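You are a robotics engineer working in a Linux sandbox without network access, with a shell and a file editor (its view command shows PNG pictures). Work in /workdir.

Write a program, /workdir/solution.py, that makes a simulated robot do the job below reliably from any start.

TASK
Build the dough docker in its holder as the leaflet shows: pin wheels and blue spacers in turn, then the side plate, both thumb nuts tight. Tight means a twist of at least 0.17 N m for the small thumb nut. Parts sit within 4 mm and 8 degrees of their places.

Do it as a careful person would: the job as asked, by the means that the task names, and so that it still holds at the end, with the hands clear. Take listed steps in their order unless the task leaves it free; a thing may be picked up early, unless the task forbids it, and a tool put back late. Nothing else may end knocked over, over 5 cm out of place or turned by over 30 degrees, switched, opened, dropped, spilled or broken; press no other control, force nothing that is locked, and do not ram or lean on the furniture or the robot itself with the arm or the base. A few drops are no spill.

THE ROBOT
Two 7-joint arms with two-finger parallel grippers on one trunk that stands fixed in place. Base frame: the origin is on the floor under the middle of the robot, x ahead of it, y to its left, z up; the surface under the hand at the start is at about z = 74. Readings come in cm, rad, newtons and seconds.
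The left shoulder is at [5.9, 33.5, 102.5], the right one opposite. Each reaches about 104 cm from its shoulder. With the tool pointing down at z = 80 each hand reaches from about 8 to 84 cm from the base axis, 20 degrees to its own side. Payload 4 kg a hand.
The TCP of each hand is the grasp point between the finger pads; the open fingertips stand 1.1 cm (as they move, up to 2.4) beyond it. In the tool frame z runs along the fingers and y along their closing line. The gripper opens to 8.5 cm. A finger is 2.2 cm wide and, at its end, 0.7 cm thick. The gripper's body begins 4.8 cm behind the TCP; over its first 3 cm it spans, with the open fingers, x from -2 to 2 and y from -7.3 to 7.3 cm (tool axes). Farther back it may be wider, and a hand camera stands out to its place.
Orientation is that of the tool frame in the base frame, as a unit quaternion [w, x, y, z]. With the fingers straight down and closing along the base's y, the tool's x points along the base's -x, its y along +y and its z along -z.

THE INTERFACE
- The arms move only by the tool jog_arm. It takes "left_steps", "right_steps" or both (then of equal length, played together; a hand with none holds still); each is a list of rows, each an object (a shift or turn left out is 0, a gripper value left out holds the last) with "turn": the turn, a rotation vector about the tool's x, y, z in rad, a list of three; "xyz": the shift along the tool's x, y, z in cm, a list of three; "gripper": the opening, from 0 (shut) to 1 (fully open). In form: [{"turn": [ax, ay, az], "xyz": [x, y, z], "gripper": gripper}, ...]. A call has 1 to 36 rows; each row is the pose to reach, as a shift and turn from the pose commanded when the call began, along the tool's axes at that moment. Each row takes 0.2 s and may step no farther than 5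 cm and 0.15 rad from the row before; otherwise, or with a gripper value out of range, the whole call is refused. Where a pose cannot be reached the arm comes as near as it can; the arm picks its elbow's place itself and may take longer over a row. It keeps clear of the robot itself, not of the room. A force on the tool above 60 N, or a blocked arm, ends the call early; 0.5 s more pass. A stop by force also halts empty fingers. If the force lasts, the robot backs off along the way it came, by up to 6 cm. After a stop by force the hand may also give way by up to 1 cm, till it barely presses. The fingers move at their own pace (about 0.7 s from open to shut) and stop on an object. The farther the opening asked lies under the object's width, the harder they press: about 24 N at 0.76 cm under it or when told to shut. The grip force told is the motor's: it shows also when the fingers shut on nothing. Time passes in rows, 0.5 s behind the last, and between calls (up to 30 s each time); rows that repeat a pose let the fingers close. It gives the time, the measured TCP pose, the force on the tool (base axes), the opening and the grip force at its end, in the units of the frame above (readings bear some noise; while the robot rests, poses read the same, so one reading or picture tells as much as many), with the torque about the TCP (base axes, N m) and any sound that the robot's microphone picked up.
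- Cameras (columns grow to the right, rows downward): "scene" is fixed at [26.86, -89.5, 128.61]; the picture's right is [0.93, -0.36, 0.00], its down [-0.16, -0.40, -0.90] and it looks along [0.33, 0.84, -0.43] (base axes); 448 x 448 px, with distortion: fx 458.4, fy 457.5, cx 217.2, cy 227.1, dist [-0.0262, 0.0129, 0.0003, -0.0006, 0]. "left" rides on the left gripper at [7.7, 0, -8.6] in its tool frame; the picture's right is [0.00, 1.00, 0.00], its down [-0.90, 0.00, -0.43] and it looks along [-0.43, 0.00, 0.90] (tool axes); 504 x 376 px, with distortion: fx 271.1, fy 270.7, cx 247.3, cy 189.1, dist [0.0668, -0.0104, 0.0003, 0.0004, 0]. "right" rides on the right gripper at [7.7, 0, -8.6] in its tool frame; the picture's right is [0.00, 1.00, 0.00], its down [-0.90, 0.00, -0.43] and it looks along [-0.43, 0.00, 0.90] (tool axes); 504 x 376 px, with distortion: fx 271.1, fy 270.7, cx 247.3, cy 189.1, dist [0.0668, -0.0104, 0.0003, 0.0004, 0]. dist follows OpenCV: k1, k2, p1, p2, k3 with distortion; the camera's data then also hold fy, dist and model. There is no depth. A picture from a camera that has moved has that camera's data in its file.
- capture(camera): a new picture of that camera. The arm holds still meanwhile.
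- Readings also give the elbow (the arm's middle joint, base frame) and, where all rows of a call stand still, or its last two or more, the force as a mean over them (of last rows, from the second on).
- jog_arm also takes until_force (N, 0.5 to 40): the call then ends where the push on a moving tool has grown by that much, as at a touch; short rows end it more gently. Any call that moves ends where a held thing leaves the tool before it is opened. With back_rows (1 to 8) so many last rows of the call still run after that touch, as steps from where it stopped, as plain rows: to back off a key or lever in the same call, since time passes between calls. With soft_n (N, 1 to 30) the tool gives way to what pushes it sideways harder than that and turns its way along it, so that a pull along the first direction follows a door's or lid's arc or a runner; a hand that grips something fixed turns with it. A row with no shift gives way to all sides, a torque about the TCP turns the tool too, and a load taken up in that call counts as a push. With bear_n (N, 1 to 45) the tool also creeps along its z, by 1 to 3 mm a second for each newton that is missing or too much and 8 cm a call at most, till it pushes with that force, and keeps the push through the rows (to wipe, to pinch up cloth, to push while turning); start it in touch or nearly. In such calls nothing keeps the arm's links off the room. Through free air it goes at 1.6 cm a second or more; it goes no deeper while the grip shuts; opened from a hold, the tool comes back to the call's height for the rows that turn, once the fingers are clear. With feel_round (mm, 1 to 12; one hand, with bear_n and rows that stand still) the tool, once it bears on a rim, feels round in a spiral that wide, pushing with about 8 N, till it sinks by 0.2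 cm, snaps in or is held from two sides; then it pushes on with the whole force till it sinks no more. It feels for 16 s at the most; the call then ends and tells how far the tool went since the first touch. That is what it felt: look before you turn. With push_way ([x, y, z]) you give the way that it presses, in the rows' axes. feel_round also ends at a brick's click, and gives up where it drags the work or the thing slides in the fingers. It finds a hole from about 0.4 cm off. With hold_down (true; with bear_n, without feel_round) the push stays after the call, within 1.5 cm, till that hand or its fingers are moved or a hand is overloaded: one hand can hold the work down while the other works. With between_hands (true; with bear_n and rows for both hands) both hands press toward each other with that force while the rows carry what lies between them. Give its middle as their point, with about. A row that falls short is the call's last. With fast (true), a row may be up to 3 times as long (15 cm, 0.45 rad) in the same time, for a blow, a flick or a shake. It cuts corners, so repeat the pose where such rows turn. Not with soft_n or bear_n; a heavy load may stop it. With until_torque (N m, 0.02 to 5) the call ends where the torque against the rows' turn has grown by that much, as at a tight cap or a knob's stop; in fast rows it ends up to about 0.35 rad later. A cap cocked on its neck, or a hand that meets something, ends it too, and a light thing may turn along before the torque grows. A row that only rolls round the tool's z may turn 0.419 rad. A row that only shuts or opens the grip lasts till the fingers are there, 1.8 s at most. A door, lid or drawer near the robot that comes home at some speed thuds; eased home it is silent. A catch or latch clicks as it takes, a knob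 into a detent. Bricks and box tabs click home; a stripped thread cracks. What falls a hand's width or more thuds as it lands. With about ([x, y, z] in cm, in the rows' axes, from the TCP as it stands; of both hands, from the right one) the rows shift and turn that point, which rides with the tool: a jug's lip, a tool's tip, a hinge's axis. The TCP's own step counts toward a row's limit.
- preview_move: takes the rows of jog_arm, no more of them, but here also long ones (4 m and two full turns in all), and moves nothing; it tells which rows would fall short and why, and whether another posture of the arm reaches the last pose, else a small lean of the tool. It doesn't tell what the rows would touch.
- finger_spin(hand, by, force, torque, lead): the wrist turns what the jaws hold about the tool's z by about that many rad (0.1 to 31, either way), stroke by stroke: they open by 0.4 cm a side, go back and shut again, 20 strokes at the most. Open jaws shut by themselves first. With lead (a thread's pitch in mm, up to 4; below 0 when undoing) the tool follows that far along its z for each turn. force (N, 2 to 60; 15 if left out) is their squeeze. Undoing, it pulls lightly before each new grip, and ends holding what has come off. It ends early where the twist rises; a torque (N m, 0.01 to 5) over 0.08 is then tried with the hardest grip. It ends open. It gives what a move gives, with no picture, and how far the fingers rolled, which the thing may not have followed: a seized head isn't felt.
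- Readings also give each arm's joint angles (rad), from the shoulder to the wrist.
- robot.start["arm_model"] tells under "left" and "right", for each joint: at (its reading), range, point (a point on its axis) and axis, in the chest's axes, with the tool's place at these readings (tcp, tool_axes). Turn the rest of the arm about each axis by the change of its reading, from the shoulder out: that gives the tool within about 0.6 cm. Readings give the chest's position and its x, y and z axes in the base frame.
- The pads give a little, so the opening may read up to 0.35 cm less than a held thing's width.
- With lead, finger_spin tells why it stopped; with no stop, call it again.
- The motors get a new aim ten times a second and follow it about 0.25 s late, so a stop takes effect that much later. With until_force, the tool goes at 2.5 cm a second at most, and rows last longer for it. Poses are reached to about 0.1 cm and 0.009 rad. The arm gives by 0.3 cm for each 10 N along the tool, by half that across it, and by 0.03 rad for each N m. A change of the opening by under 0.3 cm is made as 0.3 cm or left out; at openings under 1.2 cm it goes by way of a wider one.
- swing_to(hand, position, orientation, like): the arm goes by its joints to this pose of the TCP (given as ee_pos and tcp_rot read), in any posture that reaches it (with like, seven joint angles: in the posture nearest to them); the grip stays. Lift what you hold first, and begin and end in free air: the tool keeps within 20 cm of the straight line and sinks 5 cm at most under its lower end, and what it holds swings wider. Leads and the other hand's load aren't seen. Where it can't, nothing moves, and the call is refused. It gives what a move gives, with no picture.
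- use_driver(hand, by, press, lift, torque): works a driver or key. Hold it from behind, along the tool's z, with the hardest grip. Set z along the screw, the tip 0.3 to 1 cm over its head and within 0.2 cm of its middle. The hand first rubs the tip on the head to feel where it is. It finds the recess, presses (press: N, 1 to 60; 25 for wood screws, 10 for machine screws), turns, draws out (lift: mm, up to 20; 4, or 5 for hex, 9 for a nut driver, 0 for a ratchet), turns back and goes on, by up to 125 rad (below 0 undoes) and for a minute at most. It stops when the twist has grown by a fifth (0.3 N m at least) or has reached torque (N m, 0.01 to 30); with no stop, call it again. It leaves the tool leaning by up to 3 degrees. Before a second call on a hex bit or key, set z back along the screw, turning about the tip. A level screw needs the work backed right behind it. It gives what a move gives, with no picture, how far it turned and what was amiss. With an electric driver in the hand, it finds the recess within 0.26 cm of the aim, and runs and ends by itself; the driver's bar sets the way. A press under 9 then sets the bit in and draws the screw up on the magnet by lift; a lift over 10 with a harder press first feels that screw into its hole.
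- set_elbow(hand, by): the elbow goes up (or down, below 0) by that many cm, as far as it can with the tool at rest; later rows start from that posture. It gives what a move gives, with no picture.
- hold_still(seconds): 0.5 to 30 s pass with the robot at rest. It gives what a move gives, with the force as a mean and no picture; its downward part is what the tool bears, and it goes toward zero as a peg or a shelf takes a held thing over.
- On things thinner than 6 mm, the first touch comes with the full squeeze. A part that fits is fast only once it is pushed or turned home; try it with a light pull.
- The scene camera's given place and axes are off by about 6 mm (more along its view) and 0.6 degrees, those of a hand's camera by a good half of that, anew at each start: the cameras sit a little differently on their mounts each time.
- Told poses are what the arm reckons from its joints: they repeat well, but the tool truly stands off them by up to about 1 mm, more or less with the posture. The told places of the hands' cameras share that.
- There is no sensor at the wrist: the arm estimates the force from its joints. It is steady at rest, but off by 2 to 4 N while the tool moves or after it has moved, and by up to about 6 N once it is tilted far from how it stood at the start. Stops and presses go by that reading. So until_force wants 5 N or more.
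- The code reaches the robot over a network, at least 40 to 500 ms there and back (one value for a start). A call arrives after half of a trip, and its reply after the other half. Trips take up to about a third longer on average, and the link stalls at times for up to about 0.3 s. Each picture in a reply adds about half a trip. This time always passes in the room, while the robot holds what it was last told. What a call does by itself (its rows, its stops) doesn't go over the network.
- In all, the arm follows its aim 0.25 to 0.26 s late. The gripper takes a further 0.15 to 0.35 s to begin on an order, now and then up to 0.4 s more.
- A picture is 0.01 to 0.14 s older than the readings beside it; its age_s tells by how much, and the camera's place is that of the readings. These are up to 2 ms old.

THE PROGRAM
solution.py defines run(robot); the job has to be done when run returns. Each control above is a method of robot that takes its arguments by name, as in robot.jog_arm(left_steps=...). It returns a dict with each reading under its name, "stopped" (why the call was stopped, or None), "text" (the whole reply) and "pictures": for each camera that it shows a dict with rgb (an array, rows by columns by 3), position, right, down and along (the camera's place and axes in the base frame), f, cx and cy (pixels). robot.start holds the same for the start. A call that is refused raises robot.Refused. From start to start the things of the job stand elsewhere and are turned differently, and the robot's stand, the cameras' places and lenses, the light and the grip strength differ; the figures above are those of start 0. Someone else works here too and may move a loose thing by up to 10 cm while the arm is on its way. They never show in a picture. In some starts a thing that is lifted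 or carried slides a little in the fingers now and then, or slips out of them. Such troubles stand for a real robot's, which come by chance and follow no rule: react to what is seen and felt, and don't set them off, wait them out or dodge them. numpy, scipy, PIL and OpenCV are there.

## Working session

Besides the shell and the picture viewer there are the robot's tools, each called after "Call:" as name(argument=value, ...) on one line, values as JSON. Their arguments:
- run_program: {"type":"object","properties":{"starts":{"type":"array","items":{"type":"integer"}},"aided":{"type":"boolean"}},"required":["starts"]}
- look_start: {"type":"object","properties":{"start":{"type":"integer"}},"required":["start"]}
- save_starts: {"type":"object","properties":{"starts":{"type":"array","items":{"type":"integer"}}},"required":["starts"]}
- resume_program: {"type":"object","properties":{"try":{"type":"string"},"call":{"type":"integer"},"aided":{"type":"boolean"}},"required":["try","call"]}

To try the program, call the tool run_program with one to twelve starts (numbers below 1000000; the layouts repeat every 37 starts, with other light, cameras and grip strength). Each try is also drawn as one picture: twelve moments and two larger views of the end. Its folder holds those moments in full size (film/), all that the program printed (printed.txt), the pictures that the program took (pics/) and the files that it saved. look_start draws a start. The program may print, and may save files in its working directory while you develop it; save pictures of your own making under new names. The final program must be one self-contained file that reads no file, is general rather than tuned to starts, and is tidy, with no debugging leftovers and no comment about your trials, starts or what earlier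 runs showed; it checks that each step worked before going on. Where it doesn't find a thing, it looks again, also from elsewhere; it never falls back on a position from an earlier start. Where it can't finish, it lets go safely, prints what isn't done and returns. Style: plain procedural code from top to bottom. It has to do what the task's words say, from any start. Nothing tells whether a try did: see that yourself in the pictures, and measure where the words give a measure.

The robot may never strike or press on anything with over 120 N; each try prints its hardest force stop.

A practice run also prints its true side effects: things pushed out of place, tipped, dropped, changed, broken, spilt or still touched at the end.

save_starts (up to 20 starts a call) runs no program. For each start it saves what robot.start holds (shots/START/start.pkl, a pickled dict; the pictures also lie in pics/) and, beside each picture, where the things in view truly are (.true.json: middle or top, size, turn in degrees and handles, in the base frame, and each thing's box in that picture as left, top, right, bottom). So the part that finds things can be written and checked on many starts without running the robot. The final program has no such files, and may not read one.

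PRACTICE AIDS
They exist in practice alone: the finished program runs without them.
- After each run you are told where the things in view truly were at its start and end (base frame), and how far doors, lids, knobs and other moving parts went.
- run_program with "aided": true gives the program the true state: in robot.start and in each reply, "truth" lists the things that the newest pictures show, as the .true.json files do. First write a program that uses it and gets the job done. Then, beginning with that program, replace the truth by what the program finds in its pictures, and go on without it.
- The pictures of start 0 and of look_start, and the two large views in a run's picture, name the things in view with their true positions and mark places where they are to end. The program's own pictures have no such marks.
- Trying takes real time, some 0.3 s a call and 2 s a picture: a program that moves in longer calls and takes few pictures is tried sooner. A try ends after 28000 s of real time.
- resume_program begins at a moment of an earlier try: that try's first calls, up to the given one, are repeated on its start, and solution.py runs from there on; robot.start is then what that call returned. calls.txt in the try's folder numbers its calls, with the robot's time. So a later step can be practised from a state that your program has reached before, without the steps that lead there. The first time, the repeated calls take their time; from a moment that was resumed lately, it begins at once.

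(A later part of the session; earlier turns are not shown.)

Call:
run_program(starts=[0,4,11,17,10,5], aided=true)

```text
start 0: the program ran to its end; ended at 1189 s after 589 calls; force stops 0; side effects: none; picture: runs/012_start0/film.png
truly, at the start (base frame, cm): pin wheel middle [52.5, 43.7, 76.3], turned -79.0 degrees; spacer ring middle [55.6, -16.0, 76.2], turned -77.0 degrees; pin wheel middle [54.2, 34.4, 76.3], turned -72.0 degrees; spacer ring middle [56.8, -21.3, 76.2], turned -77.0 degrees; pin wheel middle [56.0, 25.1, 76.3], turned -65.0 degrees; spacer ring middle [58.1, -26.7, 76.2], turned -77.0 degrees; pin wheel middle [61.3, 45.4, 76.3], turned -58.0 degrees; spacer ring middle [50.2, -17.2, 76.2], turned -77.0 degrees; pin wheel middle [63.1, 36.1, 76.3], turned -51.0 degrees; spacer ring middle [51.5, -22.6, 76.2], turned -77.0 degrees; pin wheel middle [64.8, 26.8, 76.3], turned -44.0 degrees; spacer ring middle [52.7, -27.9, 76.2], turned -77.0 degrees; side plate middle [45.1, -24.0, 76.1], turned -77.0 degrees; small thumb nut middle [51.8, -39.9, 75.7], turned 9.0 degrees; small thumb nut middle [73.8, -43.5, 74.7], turned -22.0 degrees; docker frame middle [59.5, 4.3, 83.2], turned -90.0 degrees
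truly, at the end (base frame, cm): pin wheel middle [59.5, -3.9, 77.2], turned -76.0 degrees; spacer ring middle [59.5, -4.0, 86.1], turned -51.0 degrees; pin wheel middle [59.5, -4.0, 79.2], turned -14.0 degrees; spacer ring middle [59.5, -4.0, 84.2], turned -61.0 degrees; pin wheel middle [59.5, -3.9, 81.2], turned -15.0 degrees; spacer ring middle [59.5, -4.0, 88.1], turned 35.0 degrees; pin wheel middle [59.5, -4.0, 83.2], turned -45.0 degrees; spacer ring middle [59.5, -3.9, 80.2], turned -67.0 degrees; pin wheel middle [59.5, -4.0, 85.2], turned -15.0 degrees; pin wheel middle [59.5, -4.0, 87.1], turned -104.0 degrees; side plate middle [59.5, -1.4, 89.2], turned -90.0 degrees; small thumb nut middle [59.5, -4.0, 90.2], turned 24.0 degrees; small thumb nut middle [59.5, 1.2, 90.2], turned -23.0 degrees; parts board middle [52.2, -28.0, 75.2], turned -77.0 degrees; parts board middle [58.7, 35.2, 75.2], turned -79.0 degrees
The dough docker is built, with both nuts tight.
built 15 surveys 1 line_ups 16 twists [0.21, 0.23] sim 1189.2 real 2822

start 4: the program ran to its end; ended at 844 s after 429 calls; force stops 0; side effects: docker nut0 is still touched; picture: runs/012_start4/film.png
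truly, at the start (base frame, cm): pin wheel middle [67.9, 38.3, 76.3], turned -97.0 degrees; spacer ring middle [74.7, -21.4, 76.2], turned -92.0 degrees; pin wheel middle [66.7, 28.9, 76.3], turned -90.0 degrees; spacer ring middle [74.5, -26.9, 76.2], turned -92.0 degrees; pin wheel middle [65.5, 19.5, 76.3], turned -83.0 degrees; spacer ring middle [74.3, -32.4, 76.2], turned -92.0 degrees; pin wheel middle [76.9, 37.2, 76.3], turned -76.0 degrees; spacer ring middle [69.2, -21.1, 76.2], turned -92.0 degrees; pin wheel middle [75.6, 27.8, 76.3], turned -69.0 degrees; spacer ring middle [69.0, -26.6, 76.2], turned -92.0 degrees; pin wheel middle [74.4, 18.3, 76.3], turned -62.0 degrees; spacer ring middle [68.8, -32.1, 76.2], turned -92.0 degrees; side plate middle [62.5, -26.4, 76.1], turned -92.0 degrees; small thumb nut middle [81.6, -48.7, 74.7], turned -69.0 degrees; small thumb nut middle [92.5, -42.8, 74.7], turned 59.0 degrees; docker frame middle [74.5, -0.7, 83.2], turned -90.0 degrees
truly, at the end (base frame, cm): pin wheel middle [74.5, -9.0, 81.2], turned -170.0 degrees; spacer ring middle [74.5, -9.0, 88.1], turned -127.0 degrees; pin wheel middle [74.5, -9.0, 77.2], turned -102.0 degrees; spacer ring middle [74.5, -9.0, 86.1], turned -115.0 degrees; pin wheel middle [74.5, -9.0, 79.2], turned -105.0 degrees; spacer ring middle [74.5, -9.0, 84.2], turned -23.0 degrees; pin wheel middle [74.5, -9.0, 87.1], turned -133.0 degrees; spacer ring middle [74.5, -9.0, 82.2], turned -123.0 degrees; pin wheel middle [74.5, -9.0, 83.2], turned -144.0 degrees; spacer ring middle [74.5, -9.0, 80.2], turned -36.0 degrees; pin wheel middle [74.5, -9.0, 85.2], turned -103.0 degrees; spacer ring middle [74.5, -9.0, 78.2], turned -94.0 degrees; side plate middle [74.5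, -6.3, 89.2], turned -90.0 degrees; small thumb nut middle [36.5, -42.1, 104.4], turned 120.0 degrees; small thumb nut middle [92.5, -42.8, 74.7], turned 59.0 degrees
^^^^^^^^^^^^^^^^^^^^^^^^^^^^^^^^
                                   like=[0, 0.4, 0, 1.4, 0, 1.3, 0])
                                   ^^^^^^^^^^^^^^^^^^^^^^^^^^^^^^^^^
  File "solution.py", line 1202, in call
    rep = getattr(s.r, name)(**k); _L.calls += 1
           ~~~~~~~~~~~~^^
Refused: it found no way there; nothing moved

built 13 surveys 3 line_ups 14 twists [] sim 844.0 real 1153

start 11: the program ran to its end; ended at 1222 s after 588 calls; force stops 0; side effects: none; picture: runs/012_start11/film.png
truly, at the start (base frame, cm): pin wheel middle [49.2, 25.3, 76.3], turned -85.0 degrees; spacer ring middle [59.7, -32.7, 76.2], turned -81.0 degrees; pin wheel middle [49.9, 15.8, 76.3], turned -78.0 degrees; spacer ring middle [60.6, -38.1, 76.2], turned -81.0 degrees; pin wheel middle [50.7, 6.4, 76.3], turned -71.0 degrees; spacer ring middle [61.5, -43.6, 76.2], turned -81.0 degrees; pin wheel middle [58.1, 26.0, 76.3], turned -64.0 degrees; spacer ring middle [54.3, -33.6, 76.2], turned -81.0 degrees; pin wheel middle [58.9, 16.6, 76.3], turned -57.0 degrees; spacer ring middle [55.2, -39.0, 76.2], turned -81.0 degrees; pin wheel middle [59.6, 7.1, 76.3], turned -50.0 degrees; spacer ring middle [56.0, -44.4, 76.2], turned -81.0 degrees; side plate middle [48.7, -40.0, 76.1], turned -81.0 degrees; small thumb nut middle [53.2, -60.9, 75.2], turned -18.0 degrees; small thumb nut middle [63.5, -53.8, 75.7], turned 155.0 degrees; docker frame middle [54.5, -10.7, 83.2], turned -90.0 degrees
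truly, at the end (base frame, cm): pin wheel middle [54.5, -19.0, 77.2], turned -13.0 degrees; spacer ring middle [54.5, -19.0, 84.2], turned -92.0 degrees; pin wheel middle [54.5, -19.0, 79.2], turned -46.0 degrees; spacer ring middle [54.5, -19.0, 86.1], turned -47.0 degrees; pin wheel middle [54.5, -19.0, 81.2], turned -127.0 degrees; spacer ring middle [54.5, -19.0, 88.1], turned -25.0 degrees; pin wheel middle [54.5, -19.0, 83.2], turned -106.0 degrees; spacer ring middle [54.5, -19.1, 78.2], turned -56.0 degrees; pin wheel middle [54.5, -19.0, 85.2], turned -103.0 degrees; spacer ring middle [54.5, -19.0, 80.2], turned -56.0 degrees; pin wheel middle [54.5, -19.0, 87.1], turned -78.0 degrees; spacer ring middle [54.5, -19.0, 82.2], turned -46.0 degrees; side plate middle [54.5, -16.5, 89.2], turned -90.0 degrees; small thumb nut middle [42.7, -2.5, 74.7], turned 143.0 degrees; small thumb nut middle [63.5, -53.8, 75.7], turned 155.0 degrees; parts board middle [55.5, -44.5, 75.2], turned -81.0 degrees
Not done: part 14 of 15 (nut) and those after it are not on
built 13 surveys 7 line_ups 14 twists [] sim 1222.1 real 1582

start 17: the program ran to its end; ended at 1151 s after 622 calls; force stops 0; side effects: none; picture: runs/012_start17/film.png
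truly, at the start (base frame, cm): pin wheel middle [56.8, 41.4, 76.3], turned -113.0 degrees; spacer ring middle [72.4, -24.5, 76.2], turned -93.0 degrees; pin wheel middle [53.1, 32.7, 76.3], turned -106.0 degrees; spacer ring middle [72.1, -30.0, 76.2], turned -93.0 degrees; pin wheel middle [49.4, 23.9, 76.3], turned -99.0 degrees; spacer ring middle [71.9, -35.5, 76.2], turned -93.0 degrees; pin wheel middle [65.1, 38.0, 76.3], turned -92.0 degrees; spacer ring middle [66.9, -24.3, 76.2], turned -93.0 degrees; pin wheel middle [61.4, 29.2, 76.3], turned -85.0 degrees; spacer ring middle [66.6, -29.8, 76.2], turned -93.0 degrees; pin wheel middle [57.8, 20.4, 76.3], turned -78.0 degrees; spacer ring middle [66.4, -35.3, 76.2], turned -93.0 degrees; side plate middle [60.1, -29.5, 76.1], turned -93.0 degrees; small thumb nut middle [50.7, -41.5, 74.7], turned 168.0 degrees; small thumb nut middle [72.1, -19.8, 75.2], turned 166.0 degrees; docker frame middle [64.5, -0.7, 83.2], turned -90.0 degrees
truly, at the end (base frame, cm): pin wheel middle [64.5, -9.0, 81.2], turned -104.0 degrees; spacer ring middle [64.5, -9.0, 88.1], turned -94.0 degrees; pin wheel middle [64.5, -9.0, 79.2], turned -104.0 degrees; spacer ring middle [64.5, -9.0, 86.1], turned -80.0 degrees; pin wheel middle [64.5, -9.0, 77.2], turned -12.0 degrees; spacer ring middle [64.5, -9.0, 84.2], turned -56.0 degrees; pin wheel middle [64.5, -9.0, 87.1], turned -167.0 degrees; pin wheel middle [64.5, -9.0, 85.2], turned -138.0 degrees; pin wheel middle [64.5, -9.0, 83.2], turned -45.0 degrees; side plate middle [64.5, -6.5, 89.2], turned -90.0 degrees; small thumb nut middle [64.5, -9.0, 90.2], turned 137.0 degrees; small thumb nut middle [64.5, -3.8, 90.2], turned 80.0 degrees; parts board middle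 [57.3, 30.9, 75.2], turned -113.0 degrees; parts board middle [65.9, -35.3, 75.2], turned -93.0 degrees
The dough docker is built, with both nuts tight.
built 15 surveys 2 line_ups 15 twists [0.25, 0.26] sim 1150.7 real 2648

start 10: the program ran to its end; ended at 1255 s after 638 calls; force stops 0; side effects: none; picture: runs/012_start10/film.png
truly, at the start (base frame, cm): pin wheel middle [66.6, 23.6, 76.3], turned -72.0 degrees; spacer ring middle [76.9, -43.4, 76.2], turned -108.0 degrees; pin wheel middle [69.6, 14.6, 76.3], turned -65.0 degrees; spacer ring middle [75.2, -48.6, 76.2], turned -108.0 degrees; pin wheel middle [72.5, 5.6, 76.3], turned -58.0 degrees; spacer ring middle [73.5, -53.9, 76.2], turned -108.0 degrees; pin wheel middle [75.2, 26.4, 76.3], turned -51.0 degrees; spacer ring middle [71.6, -41.7, 76.2], turned -108.0 degrees; pin wheel middle [78.1, 17.4, 76.3], turned -44.0 degrees; spacer ring middle [70.0, -46.9, 76.2], turned -108.0 degrees; pin wheel middle [81.1, 8.3, 76.3], turned -37.0 degrees; spacer ring middle [68.3, -52.2, 76.2], turned -108.0 degrees; side plate middle [63.8, -44.9, 76.1], turned -108.0 degrees; small thumb nut middle [64.8, -63.1, 75.7], turned -32.0 degrees; small thumb nut middle [72.7, -62.1, 75.7], turned -19.0 degrees; docker frame middle [74.5, -15.7, 83.2], turned -90.0 degrees
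truly, at the end (base frame, cm): pin wheel middle [74.5, -24.0, 77.2], turned -78.0 degrees; spacer ring middle [74.5, -24.0, 88.1], turned -67.0 degrees; pin wheel middle [74.5, -24.0, 79.2], turned -75.0 degrees; spacer ring middle [74.5, -24.0, 86.1], turned -92.0 degrees; pin wheel middle [74.5, -24.0, 83.2], turned -44.0 degrees; spacer ring middle [74.5, -24.0, 84.2], turned -80.0 degrees; pin wheel middle [74.5, -24.0, 81.2], turned -45.0 degrees; spacer ring middle [74.5, -24.0, 82.2], turned -78.0 degrees; pin wheel middle [74.5, -24.0, 85.2], turned -44.0 degrees; pin wheel middle [74.5, -24.0, 87.1], turned -44.0 degrees; side plate middle [74.5, -21.4, 89.2], turned -90.0 degrees; small thumb nut middle [74.5, -24.0, 90.2], turned -58.0 degrees; small thumb nut middle [74.5, -18.8, 90.2], turned -26.0 degrees
The dough docker is built, with both nuts tight.
built 15 surveys 2 line_ups 15 twists [0.3, 0.31] sim 1255.3 real 3073

start 5: the program ran to its end; ended at 1067 s after 599 calls; force stops 0; side effects: none; picture: runs/012_start5/film.png
truly, at the start (base frame, cm): pin wheel middle [57.5, 35.8, 76.3], turned -95.0 degrees; spacer ring middle [61.6, -32.0, 76.2], turned -91.0 degrees; pin wheel middle [56.7, 26.3, 76.3], turned -88.0 degrees; spacer ring middle [61.5, -37.5, 76.2], turned -91.0 degrees; pin wheel middle [56.0, 16.9, 76.3], turned -81.0 degrees; spacer ring middle [61.4, -43.0, 76.2], turned -91.0 degrees; pin wheel middle [66.5, 35.1, 76.3], turned -74.0 degrees; spacer ring middle [56.1, -31.9, 76.2], turned -91.0 degrees; pin wheel middle [65.7, 25.6, 76.3], turned -67.0 degrees; spacer ring middle [56.0, -37.4, 76.2], turned -91.0 degrees; pin wheel middle [64.9, 16.1, 76.3], turned -60.0 degrees; spacer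 ring middle [55.9, -42.9, 76.2], turned -91.0 degrees; side plate middle [49.5, -37.3, 76.1], turned -91.0 degrees; small thumb nut middle [75.4, -41.2, 74.7], turned -98.0 degrees; small thumb nut middle [40.3, -35.8, 74.7], turned -124.0 degrees; docker frame middle [59.5, -5.7, 83.2], turned -90.0 degrees
truly, at the end (base frame, cm): pin wheel middle [59.5, -14.0, 79.2], turned -76.0 degrees; spacer ring middle [59.5, -14.0, 84.2], turned -103.0 degrees; pin wheel middle [59.5, -14.0, 77.2], turned -45.0 degrees; spacer ring middle [59.5, -14.0, 86.1], turned -51.0 degrees; pin wheel middle [59.5, -14.0, 81.2], turned -46.0 degrees; spacer ring middle [59.5, -14.0, 88.1], turned -36.0 degrees; pin wheel middle [59.5, -14.0, 85.2], turned -149.0 degrees; pin wheel middle [59.5, -14.0, 83.2], turned -103.0 degrees; spacer ring middle [59.5, -14.0, 80.2], turned -53.0 degrees; pin wheel middle [59.5, -14.0, 87.1], turned -106.0 degrees; side plate middle [59.5, -11.4, 89.2], turned -91.0 degrees; small thumb nut middle [59.5, -8.8, 90.2], turned -94.0 degrees; small thumb nut middle [59.5, -14.0, 90.2], turned -62.0 degrees; parts board middle [55.4, -42.9, 75.2], turned -91.0 degrees; parts board middle [61.2, 26.0, 75.2], turned -95.0 degrees
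The dough docker is built, with both nuts tight.
built 15 surveys 2 line_ups 15 twists [0.24, 0.41] sim 1066.8 real 2441
```

```bash
cd /workdir; grep -n "add_part target(nut" runs/012_start4/log.txt; awk '/add_part target\(nut/{f=1} f' runs/012_start4/log.txt | grep -v "look " | cut -c1-230 | head -120
```

```text
(no output)
```

View /workdir/runs/012_start4/film.png

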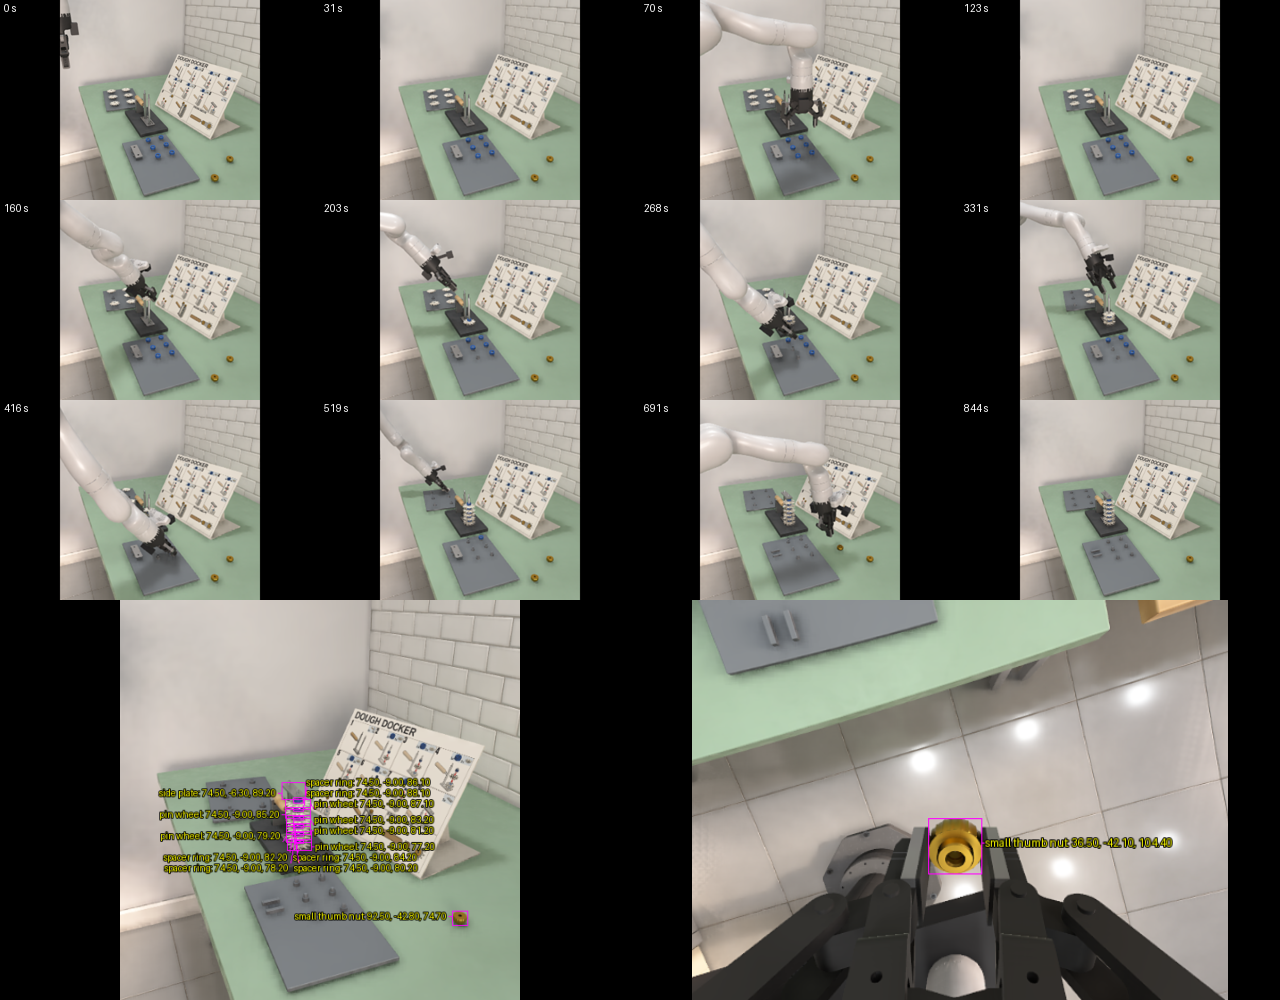

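```bash
cd /workdir; ls runs/012_start4; n=$(grep -n "target(nut" runs/012_start4/log.txt | head -1 | cut -d: -f1); echo $n; head -c 600 runs/012_start4/log.txt
```

```text
calls.txt
film
film.png
job.pkl
log.txt
pics
printed.txt
solution.py
views.pkl
671
  15.8    13 c2     > take_stock 
  17.5    15 c3       go r 5 [ 42.06 -48.01 108.03] e [ 0.6 -0.1  0.3] a5 F [0.4, 1.4, 1.3] Mz -0.17 w 8.51 [-0.5 -0.1  0.1  2.  -0.4  0.9  0.8] 
  17.5    16 c4       look 1
  19.7    18 c5       go r 6 [ 60.06 -49.99 107.97] e [ 0.6  0.1 -0.3] a5 F [-0.2, -2.0, 0.1] Mz 0.16 w 8.51 [-0.4  0.3 -0.   1.5 -0.3  0.9  0.5] 
  19.7    19 c6       look 2
  22.6    22 c7       go r 10 [ 57.98 -17.96 107.93] e [-0.2  0.4 -0.7] a5 F [1.4, -1.9, 0.2] Mz 0.12 w 8.51 [ 0.3  0.2 -0.1  1.6  0.3  0.8 -0.5] 
  22.6    24 c8       look 3
  24.8    26 c9       go r 6 [ 41.95 -1
```

```bash
cd /workdir; wc -l src/*.py; cat mk.sh; ls runs | tail -20
```

```text
  321 src/a_motion.py
  105 src/b_models.py
  171 src/c_vision.py
  113 src/d_find.py
   80 src/e_stock.py
  164 src/f_plan.py
  224 src/g_work.py
   80 src/z_debug.py
 1258 total
#!/bin/sh
# dev: with logging; final: without
cd /workdir
if [ "$1" = final ]; then cat src/[a-y]_*.py > solution.py; else cat src/[a-z]_*.py > solution.py; fi
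python3 -c "import ast;ast.parse(open('/workdir/solution.py').read())" && wc -l solution.py
009_start0
010_start0
011_start10
011_start11
011_start16
011_start17
011_start18
011_start20
011_start22
011_start36
011_start4
011_start5
011_start6
011_start7
012_start0
012_start10
012_start11
012_start17
012_start4
012_start5
```

```bash
cd /workdir; cat src/a_motion.py src/b_models.py
```

```text
"""Builds the dough docker: wheels and spacers in turn, the side plate, both thumb nuts.

Lengths are in cm and angles in rad. A pose is a 4 x 4 matrix in the base frame.
"""
from types import SimpleNamespace

import cv2
import numpy as np
from scipy import ndimage
from scipy.optimize import least_squares
from scipy.spatial.transform import Rotation

UP = np.array([0.0, 0.0, 1.0])
TABLE, BOARD, HOLDER = 74.0, 75.0, 75.8     # heights of what parts can lie on; pegs are as high as the holder
POST = 5.2                                  # from the axle to the post, along the frame's y
ROD_END, STUD_END = 88.9, 90.7              # heights of the rods' shoulders and of their studs' tips

SHOULDER = {'left': np.array([6.0, 33.0, 102.5]), 'right': np.array([6.0, -33.0, 102.5])}
REST = {'left': np.array([36.0, 38.0, 106.0]), 'right': np.array([36.0, -42.0, 106.0])}
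UPPER_ARM, FOREARM, HAND = 42.08, 31.43, 30.95
REACH = 71.0                                # shoulder to wrist, with a reserve
FULL_WIDTH = 8.52
MOUNT = np.array([[0, -0.9025, -0.4307, 7.685], [1, 0, 0, 0], [0, -0.4307, 0.9025, -8.61], [0, 0, 0, 1]])  # camera on tool
SEAT_SLACK = np.array([0.25, 0.25, 0.45, 0.005, 0.005, 0.005])                    # how far off its mount it may sit
GAZE = np.array([-0.26, 0.0, 0.966])        # a line of sight that passes above the fingers


# ---------------------------------------------------------------- geometry

def unit(v):
    return v / (np.linalg.norm(v, axis=-1, keepdims=True) + 1e-12)


def wrap(angle, period=2 * np.pi):
    return (angle + period / 2) % period - period / 2


def rot(vector):
    return Rotation.from_rotvec(vector).as_matrix()


def pose(position, axes=np.eye(3)):
    matrix = np.eye(4)
    matrix[:3, :3], matrix[:3, 3] = axes, position
    return matrix


def inverse(matrix):
    return np.linalg.inv(matrix)


def apply(matrix, points):
    return np.asarray(points, float) @ matrix[:3, :3].T + matrix[:3, 3]


def shifted(matrix, by):
    return pose(matrix[:3, 3] + by, matrix[:3, :3])


def turned(matrix, vector, point):
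    """The pose turned by a rotation vector about a point."""
    turn = rot(vector)
    return pose(point + turn @ (matrix[:3, 3] - point), turn @ matrix[:3, :3])


def compass(angle):
    return np.array([np.cos(angle), np.sin(angle), 0.0])


def heading(vector):
    return np.arctan2(vector[1], vector[0])


def ring(radius, z, count=32):
    angles = np.arange(count) * 2 * np.pi / count
    return np.c_[radius * np.cos(angles), radius * np.sin(angles), np.full(count, z)]


def grid(*ranges):
    return np.stack(np.meshgrid(*ranges, indexing='ij'), -1).reshape(-1, len(ranges)).astype(float)


# ---------------------------------------------------------------- the arm and its room

def attitude(yaw, lean):
    """Tool axes: fingers down, camera toward yaw, then the fingers swung out toward lean by its length."""
    return rot(np.cross(lean, UP)) @ rot(yaw * UP) @ np.diag([1.0, -1.0, -1.0])


def wrist(tool):
    return tool[:3, 3] - HAND * tool[:3, 2]


def bearing(hand, point):
    return heading(point - SHOULDER[hand])


def yaw_and_lean(hand, tool):
    """The inverse of attitude, with the yaw counted from where the wrist is untwisted."""
    fingers = tool[:3, 2]
    lean = np.arccos(np.clip(-fingers[2], -1, 1)) * compass(heading(fingers))
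    ahead = bearing(hand, wrist(tool))
    return ahead + wrap(heading(rot(np.cross(UP, lean)) @ tool[:3, 0]) - ahead), lean


def reachable(hand, tool, reach=REACH):
    arm = wrist(tool) - SHOULDER[hand]
    length = np.linalg.norm(arm)
    if not 28 < length <= reach or np.hypot(*arm[:2]) < 18:
        return False
    along = (length ** 2 + FOREARM ** 2 - UPPER_ARM ** 2) / (2 * length)
    forearm = along * unit(arm) - np.sqrt(FOREARM ** 2 - along ** 2) * unit(UP - arm * arm[2] / length ** 2)
    twist = yaw_and_lean(hand, tool)[0] - heading(arm)
    return unit(forearm) @ tool[:3, 2] > np.cos(1.9) and abs(twist) < 2.6


def fingertip(width):
    """How far the fingertips stand beyond the TCP."""
    return np.sqrt(5.75 ** 2 - (width / 2 - 0.57) ** 2) - 3.3


def hand_boxes(width):
    """The hand as boxes in the tool frame, for y >= 0: lowest and highest corners."""
    tip, side = fingertip(width), width / 2
    return np.array([
        [[-1.1, side, tip - 3.9], [1.1, side + 0.75, tip]],
        [[-0.9, side, tip - 4.5], [0.9, side + 1.35, tip - 0.6]],
        [[-1.8, side, tip - 5.5], [1.8, side + 3.2, tip - 3.9]],
        [[-2.0, side / 2, -4.8], [2.0, max(side + 3.4, 5.6), tip - 5.0]],
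        [[-2.0, 0.0, -10.0], [2.0, 7.1, -4.8]],
        [[-5.7, 0.0, -HAND - 4], [4.5, 4.5, -8.4]],
        [[4.0, 0.0, -12.2], [10.2, 2.0, -8.3]],
        [[4.0, 0.0, -17.0], [8.5, 4.7, -13.5]]])


def clearance(tool, width, balls):
    """The least gap between the hand and obstacles given as rows of x, y, z and radius."""
    points = (balls[:, :3] - tool[:3, 3]) @ tool[:3, :3]
    points[:, 1] = np.abs(points[:, 1])
    boxes = hand_boxes(width)
    outside = np.maximum(np.maximum(boxes[:, :1] - points, points - boxes[:, 1:]), 0)
    return (np.sqrt((outside ** 2).sum(-1)) - balls[:, 3]).min(initial=99.0)


def room(point, balls):
    return (np.linalg.norm(balls[:, :3] - point, axis=1) - balls[:, 3]).min(initial=99.0)


def lowest(tool, width):
    """The height of each of the hand's boxes at its lowest corner."""
    boxes, (x, y, z) = hand_boxes(width), tool[2, :3]
    return tool[2, 3] + (boxes[..., 0] * x).min(1) - boxes[:, 1, 1] * abs(y) + (boxes[..., 2] * z).min(1)


def balls(points, radius):
    return np.c_[points, np.full(len(points), radius)]


def obstacles(job, leave_out=None):
    """The frame with what is on it, the leaflet and the loose parts."""
    found = [np.zeros((0, 4))]
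    if job.frame is not None:
        rod, stud = np.arange(77, ROD_END - 0.3, 0.5), np.arange(ROD_END, STUD_END - 0.2, 0.25)
        for points, radius in ((grid([0], [0], rod), 0.5),
                               (grid([0], [POST], rod), 0.65),
                               (grid([0], [0, POST], stud), 0.3),
                               (grid([0], np.arange(7, 17.1, 0.7), [83]), 1.4),
                               (grid([-1.5, 0, 1.5], [12, 13.5, 15], np.arange(76, 83.6, 1)), 0.8),
                               (grid([-1.5, 0, 1.5], np.arange(-1.5, 7, 1), [76.4]), 0.6)):
            found.append(balls(apply(job.frame, points), radius))
    for thing in job.leaflets + job.loose + job.built:
        if thing is not leave_out:
            found.append(balls(apply(thing.pose, KINDS[thing.kind].filling), KINDS[thing.kind].height / 2))
    return np.vstack(found)


def ground(job, points):
    """The height of the table, the board or the holder under each point."""
    heights = np.full(len(points), TABLE)
    for support in job.supports:
        planes = KINDS[support.kind].planes[0]
        over = (apply(inverse(support.pose), points) @ planes[:4, :3].T < planes[:4, 3] + 0.2).all(1)
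        heights[over] = np.maximum(heights[over], planes[-1, 3])
    return heights


# ---------------------------------------------------------------- moving

def measured(job, hand):
    w, x, y, z = job.reply[hand + '_tcp_rot']
    return pose(job.reply[hand + '_ee_pos'], Rotation.from_quat([x, y, z, w]).as_matrix())


def line(hand, start, goal, step=4.0):
    """Poses from start to goal, a row apart."""
    (yaw0, lean0), (yaw1, lean1) = yaw_and_lean(hand, start), yaw_and_lean(hand, goal)
    shift = goal[:3, 3] - start[:3, 3]
    turn = np.hypot(yaw1 - yaw0, np.linalg.norm(lean1 - lean0))
    count = int(np.ceil(max(np.linalg.norm(shift) / step, turn / 0.125, 1e-3)))
    return [pose(start[:3, 3] + shift * s, attitude(yaw0 + (yaw1 - yaw0) * s, lean0 + (lean1 - lean0) * s))
            for s in np.arange(1, count + 1) / count]


def follow(job, hand, poses, width=None, **options):
    """Plays the poses as rows. Tells whether the hand arrived."""
    poses = list(poses)
    while poses:
        back, rows = inverse(job.aim[hand]), []
        while poses and len(rows) < 36:
            step = back @ poses[0]
            turn = Rotation.from_matrix(step[:3, :3]).as_rotvec()
            if np.linalg.norm(turn) > 2.7:
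                break
            rows.append({'xyz': step[:3, 3].tolist(), 'turn': turn.tolist()})
            if width is not None:
                rows[-1]['gripper'] = min(width / FULL_WIDTH, 1.0)
            job.aim[hand] = poses.pop(0)
        job.reply = job.robot.jog_arm(**{hand + '_steps': rows}, **options)
        miss = inverse(job.aim[hand]) @ measured(job, hand)
        if job.reply['stopped'] or np.linalg.norm(miss[:3, 3]) > 0.9 or np.trace(miss[:3, :3]) < 2.995:
            job.aim[hand] = measured(job, hand)
            return False
    return True


def move(job, hand, goal, step=4.0, **options):
    return follow(job, hand, line(hand, job.aim[hand], goal, step) + [goal], **options)


def rise(job, hand, by, step=3.0):
    return move(job, hand, shifted(job.aim[hand], by * UP), step)


def lower(job, hand, goal, step):
    """Goes straight down to the goal, or till the hand meets something. Gives how far above the goal it is."""
    move(job, hand, goal, step, until_force=7)
    short = measured(job, hand)[2, 3] - goal[2, 3]
    if "row's line" in (job.reply['stopped'] or ''):
        job.aim[hand] = shifted(goal, short * UP)
    return short


def opening(job, hand):
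    return min(max(job.reply[hand + '_width'], 0.0), FULL_WIDTH)


def set_fingers(job, hand, width):
    job.reply = job.robot.jog_arm(**{hand + '_steps': [{'gripper': min(width / FULL_WIDTH, 1.0)}]})
    if job.reply['stopped']:
        job.aim[hand] = measured(job, hand)
    return opening(job, hand)


def rest_pose(hand):
    ahead = bearing(hand, REST[hand])
    return pose(REST[hand], attitude(ahead, 0.3 * compass(ahead)))


def untwist(job, hand):
    """Swings the arm, through free air, to its rest, with the elbow up and the wrist straight."""
    tool = rest_pose(hand)
    x, y, z, w = Rotation.from_matrix(tool[:3, :3]).as_quat()
    job.reply = job.robot.swing_to(hand=hand, position=tool[:3, 3].tolist(), orientation=[w, x, y, z],
                                   like=[0, 0.4, 0, 1.4, 0, 1.3, 0])
    job.aim[hand] = measured(job, hand) if job.reply['stopped'] else tool


def raised(hand, tool, height):
    """The pose lifted till the TCP is that high, and drawn back as far as reach demands."""
    tool = shifted(tool, max(height - tool[2, 3], 0) * UP)
    for _ in range(30):
        if np.linalg.norm(wrist(tool) - SHOULDER[hand]) <= REACH:
            break
        tool = shifted(tool, -0.7 * compass(bearing(hand, wrist(tool))))
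    return tool


def travel(job, hand, goal, load=None, width=None):
    """Goes to the goal by the lowest way that clears everything. load: the held part's pose in the tool frame."""
    things, start, now = obstacles(job), job.aim[hand], opening(job, hand)

    def gap(tool):
        gaps = [clearance(tool, w, things) for w in {now, now if width is None else width}]
        if load is not None:
            gaps.append(room((tool @ load)[:3, 3], things) - 2.7)
        return min(gaps + [lowest(tool, now).min() - HOLDER])

    ways = [[goal]]
    ways += [[raised(hand, start, z), raised(hand, goal, z), goal] for z in (86, 92, 96, 99, 103, 107)]
    ways += [[raised(hand, start, z), rest_pose(hand), raised(hand, goal, z), goal] for z in (86, 99)]
    wanted, best = min(2.5, gap(start), gap(goal)) - 0.15, None
    for corners in ways:
        poses = []
        for before, corner in zip([start] + corners, corners):
            if not np.allclose(before, corner, atol=1e-3) or corner is goal:
                poses += line(hand, before, corner) + [corner]
        closer = [(a + b) / 2 for a, b in zip([start] + poses, poses)]
        margin = min(map(gap, poses + closer)) - 5 * (not all(reachable(hand, p, REACH + 1.5) for p in poses))
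        if best is None or margin > best[0]:
            best = margin, poses
        if margin >= wanted:
            break
    return follow(job, hand, best[1], width)


def park(job, hand):
    travel(job, hand, rest_pose(hand))
    untwist(job, hand)


def viewpoint(job, hand, target, distance, turn=0.0, tilt=0.0):
    """A pose from which the hand's camera sees the target, leaning out no more than it has to."""
    things, ahead = obstacles(job), bearing(hand, target)
    for farther in (0, 3, 6, 10, 15, 20):
        for more in (0, 0.08, 0.16, 0.24, 0.32, 0.4, 0.5, 0.6, 0.7, 0.8, 0.9, 1.0, -0.15, -0.3, -0.5):
            axes = attitude(ahead + turn, min(tilt + more, 1.3) * compass(ahead))
            tool = pose(target - axes @ (MOUNT[:3, 3] + (distance + farther) * GAZE), axes)
            if (reachable(hand, tool) and lowest(tool, FULL_WIDTH).min() > HOLDER + 3
                    and clearance(tool, FULL_WIDTH, things) > 2.5):
                return tool
    return None


# ---------------------------------------------------------------- what the things look like

def solid(bottom, top, place=np.eye(4), rounded=False, spacing=0.5):
    """A convex body between two outlines: its planes, and samples of its edges with the faces that meet there."""
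    bottom, top = apply(place, bottom), apply(place, top)
    sides = unit(np.cross(np.roll(bottom, -1, 0) - bottom, top - bottom))
    cap = place[:3, 2]
    normals, anchors = np.vstack([sides, -cap, cap]), np.vstack([bottom, bottom[0], top[0]])
    edges = []
    for k in range(len(bottom)):
        for a, b, other, sharp in ((bottom[k], bottom[(k + 1) % len(bottom)], -cap, True),
                                   (top[k], top[(k + 1) % len(top)], cap, True),
                                   (bottom[k], top[k], sides[k - 1], not rounded)):
            count = int(np.ceil(np.linalg.norm(b - a) / spacing))
            edges += [np.r_[a + (b - a) * (i + 0.5) / count, (b - a) / count, sides[k], other, sharp]
                      for i in range(count)]
    return np.c_[normals, (normals * anchors).sum(1)], np.array(edges)


def cylinder(radius, low, high, place=np.eye(4), count=24, tip=None, spacing=0.5):
    corner = 2 / (1 + np.cos(np.pi / count))
    return solid(ring(radius * corner, low, count), ring((tip or radius) * corner, high, count), place, True, spacing)


def block(low, high, spacing=0.5, place=np.eye(4)):
    outline = np.array([low[:2], [high[0], low[1]], high[:2], [low[0], high[1]]], float)
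    return solid(np.c_[outline, [low[2]] * 4], np.c_[outline, [high[2]] * 4], place, spacing=spacing)


def rims(radius, heights, y=0.0):
    """A hole or a step, as edges that show while the face that they lie in does."""
    points = ring(radius, 0, 16)
    along = np.cross(UP, points) * 2 * np.pi / 16
    return np.vstack([np.c_[points + [0, y, z], along, np.tile(np.sign(z) * UP, (16, 2)), np.ones(16)] for z in heights])


def stacked(planes):
    most = max(map(len, planes))
    return np.array([np.vstack([p, np.tile(p[0], (most - len(p), 1))]) for p in planes])


def shape(solids, holes=(), tint=None, middle=(0, 0, 0), rests=(np.eye(4),), **more):
    """tint: the mix of red, green and blue in which the thing stands out from what is behind it."""
    return SimpleNamespace(planes=stacked([planes for planes, _ in solids]), tint=tint, middle=middle, rests=rests,
                           edges=np.vstack([edges for _, edges in solids] + list(holes)), **more)


def border(half_x, half_y):
    """Points round a rectangle."""
    return np.vstack([grid([-half_x, half_x], np.arange(-half_y, half_y, 0.2), [0]),
                      grid(np.arange(-half_x, half_x, 0.2), [-half_y, half_y], [0])])


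def lying(height, tip=0.0, yaws=(0.0,)):
    """Poses of a part on a level support, tipped over by an angle."""
    return [pose(height * UP, rot(yaw * UP) @ rot([0, tip, 0])) for yaw in yaws]


PINS = [pose([0, 0, 0], rot(k * np.pi / 6 * UP) @ rot([0, np.pi / 2, 0])) for k in range(12)]
ON_POST = pose([0, POST, 0])
EIGHTHS = np.arange(8) * np.pi / 4
LEAFLET_SLOPE = pose([0, 0, TABLE], rot([0, 0.5, 0]))

# inside, outside, turns: how to spot it from above. rests: how it can lie. filling: middles of balls that fill it.
# width, grip, depth: the fingers' opening on it, the height at which they hold it, and how far they reach below that.
KINDS = {
    'wheel': shape([cylinder(1.65, -0.42, 0.42), cylinder(0.85, -0.55, 0.55)]
                   + [cylinder(0.28, 1.6, 2.7, pin, 8, 0.135, 0.4) for pin in PINS],
                   [rims(0.52, (-0.55, 0.55))], tint=np.array([0.6, 0.6, 0.6]),
                   inside=ring(1.2, 0), outside=ring(3.3, 0, 64), turns=[0], rests=lying(0.55, 0, [0, 0.17, 0.35]),
                   height=1.1, width=5.23, grip=0.0, depth=1.15, filling=np.vstack([ring(2.2, 0, 18), ring(1.0, 0, 6)])),
    'spacer': shape([cylinder(0.97, -0.45, 0.45)], [rims(0.54, (-0.45, 0.45))], tint=np.array([-1.0, 0.0, 1.0]),
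                    inside=ring(0.7, 0), outside=ring(1.9, 0), turns=[0],
                    rests=lying(0.45) + lying(1.0, np.pi / 2, EIGHTHS[:4]),
                    height=0.9, width=2.0, grip=0.0, depth=1.05, filling=ring(0.6, 0, 8)),
    'plate': shape([block([-1.27, -3.89, -0.3], [1.27, 3.89, 0.3])],
                   [rims(0.36, (-0.3, 0.3), y) for y in (-POST / 2, POST / 2)],
                   inside=np.vstack([border(1.3, 3.9), ring(0.4, 0, 16) + [0, POST / 2, 0], ring(0.4, 0, 16) - [0, POST / 2, 0]]),
                   outside=np.vstack([border(2.3, 4.9), grid([-0.3, 0.3], np.arange(-1.5, 1.5, 0.1), [0])]),
                   turns=np.arange(24) * np.pi / 24, rests=lying(0.3),
                   height=0.6, width=7.75, grip=0.0, depth=0.95, filling=grid([-1, 0, 1], np.linspace(-3.6, 3.6, 13), [0])),
    'nut': shape([cylinder(1.2, -0.2, 0.75), cylinder(0.7, -0.75, -0.2)], [rims(0.33, (-0.75, 0.75))],
                 tint=np.array([1.0, 0.0, -1.0]), inside=ring(0.7, 0), outside=ring(2.2, 0), turns=[0],
                 rests=lying(0.75) + lying(0.75, np.pi)
                 + [rest for tip in (0.5, 1.05, 1.57, 2.1) for rest in lying(1.2, tip, EIGHTHS)],
                 height=1.5, width=2.4, grip=0.275, depth=0.8, filling=ring(0.55, 0.1, 8)),
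    'holder': shape([block([-6.5, -6.15, TABLE], [6.5, 18.25, HOLDER], 1.5)], tint=np.array([-0.6, -0.6, -0.6]),
                    inside=border(5.7, 11.4), outside=border(7.5, 13.2), turns=np.arange(36) * np.pi / 36,
                    rests=[pose([0, -6, 0]), pose([0, 6, 0], rot(np.pi * UP))], middle=(0, 6, HOLDER)),
    'board': shape([block([-9.5, -14.5, TABLE], [9.5, 14.5, BOARD], 1.5)], tint=np.array([0.2, -1.6, 0.8]),
                   inside=border(8.5, 13.5), outside=border(10.5, 15.5), turns=np.arange(36) * np.pi / 36,
                   middle=(0, 0, BOARD)),
    'rods': shape([cylinder(0.45, 76.8, ROD_END, count=16), cylinder(0.6, 76.8, ROD_END, ON_POST, 16)]
                  + [cylinder(0.3, ROD_END, STUD_END, place, 16, spacing=0.25) for place in (np.eye(4), ON_POST)],
                  middle=(0, POST / 2, ROD_END)),
    'frame': shape([block([-1.9, 5.5, 81], [1.9, 18.6, 85]), block([-2.4, -2.4, HOLDER], [2.4, 7.2, STUD_END])]),
    'leaflet': shape([block([-0.3, -21, 0], [0, 21, 30.5], 2, LEAFLET_SLOPE)], tint=np.array([1.0, -2.0, 1.0]), middle=(0, 0, TABLE),
                     inside=grid([1, 2], np.arange(-20.5, 20.6, 0.25), [0]),
                     outside=np.vstack([grid([-1.5, -3], np.arange(-20.5, 20.6, 0.25), [0]),
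                                        grid([0.5, 1], np.r_[-27:-23:0.1, 23:27:0.1], [0])]),
                     turns=np.arange(-20, 21) * np.pi / 72, height=2.6,
                     filling=apply(LEAFLET_SLOPE, grid([0], np.arange(-21, 22, 2), np.arange(0, 31, 2)))),
}
```

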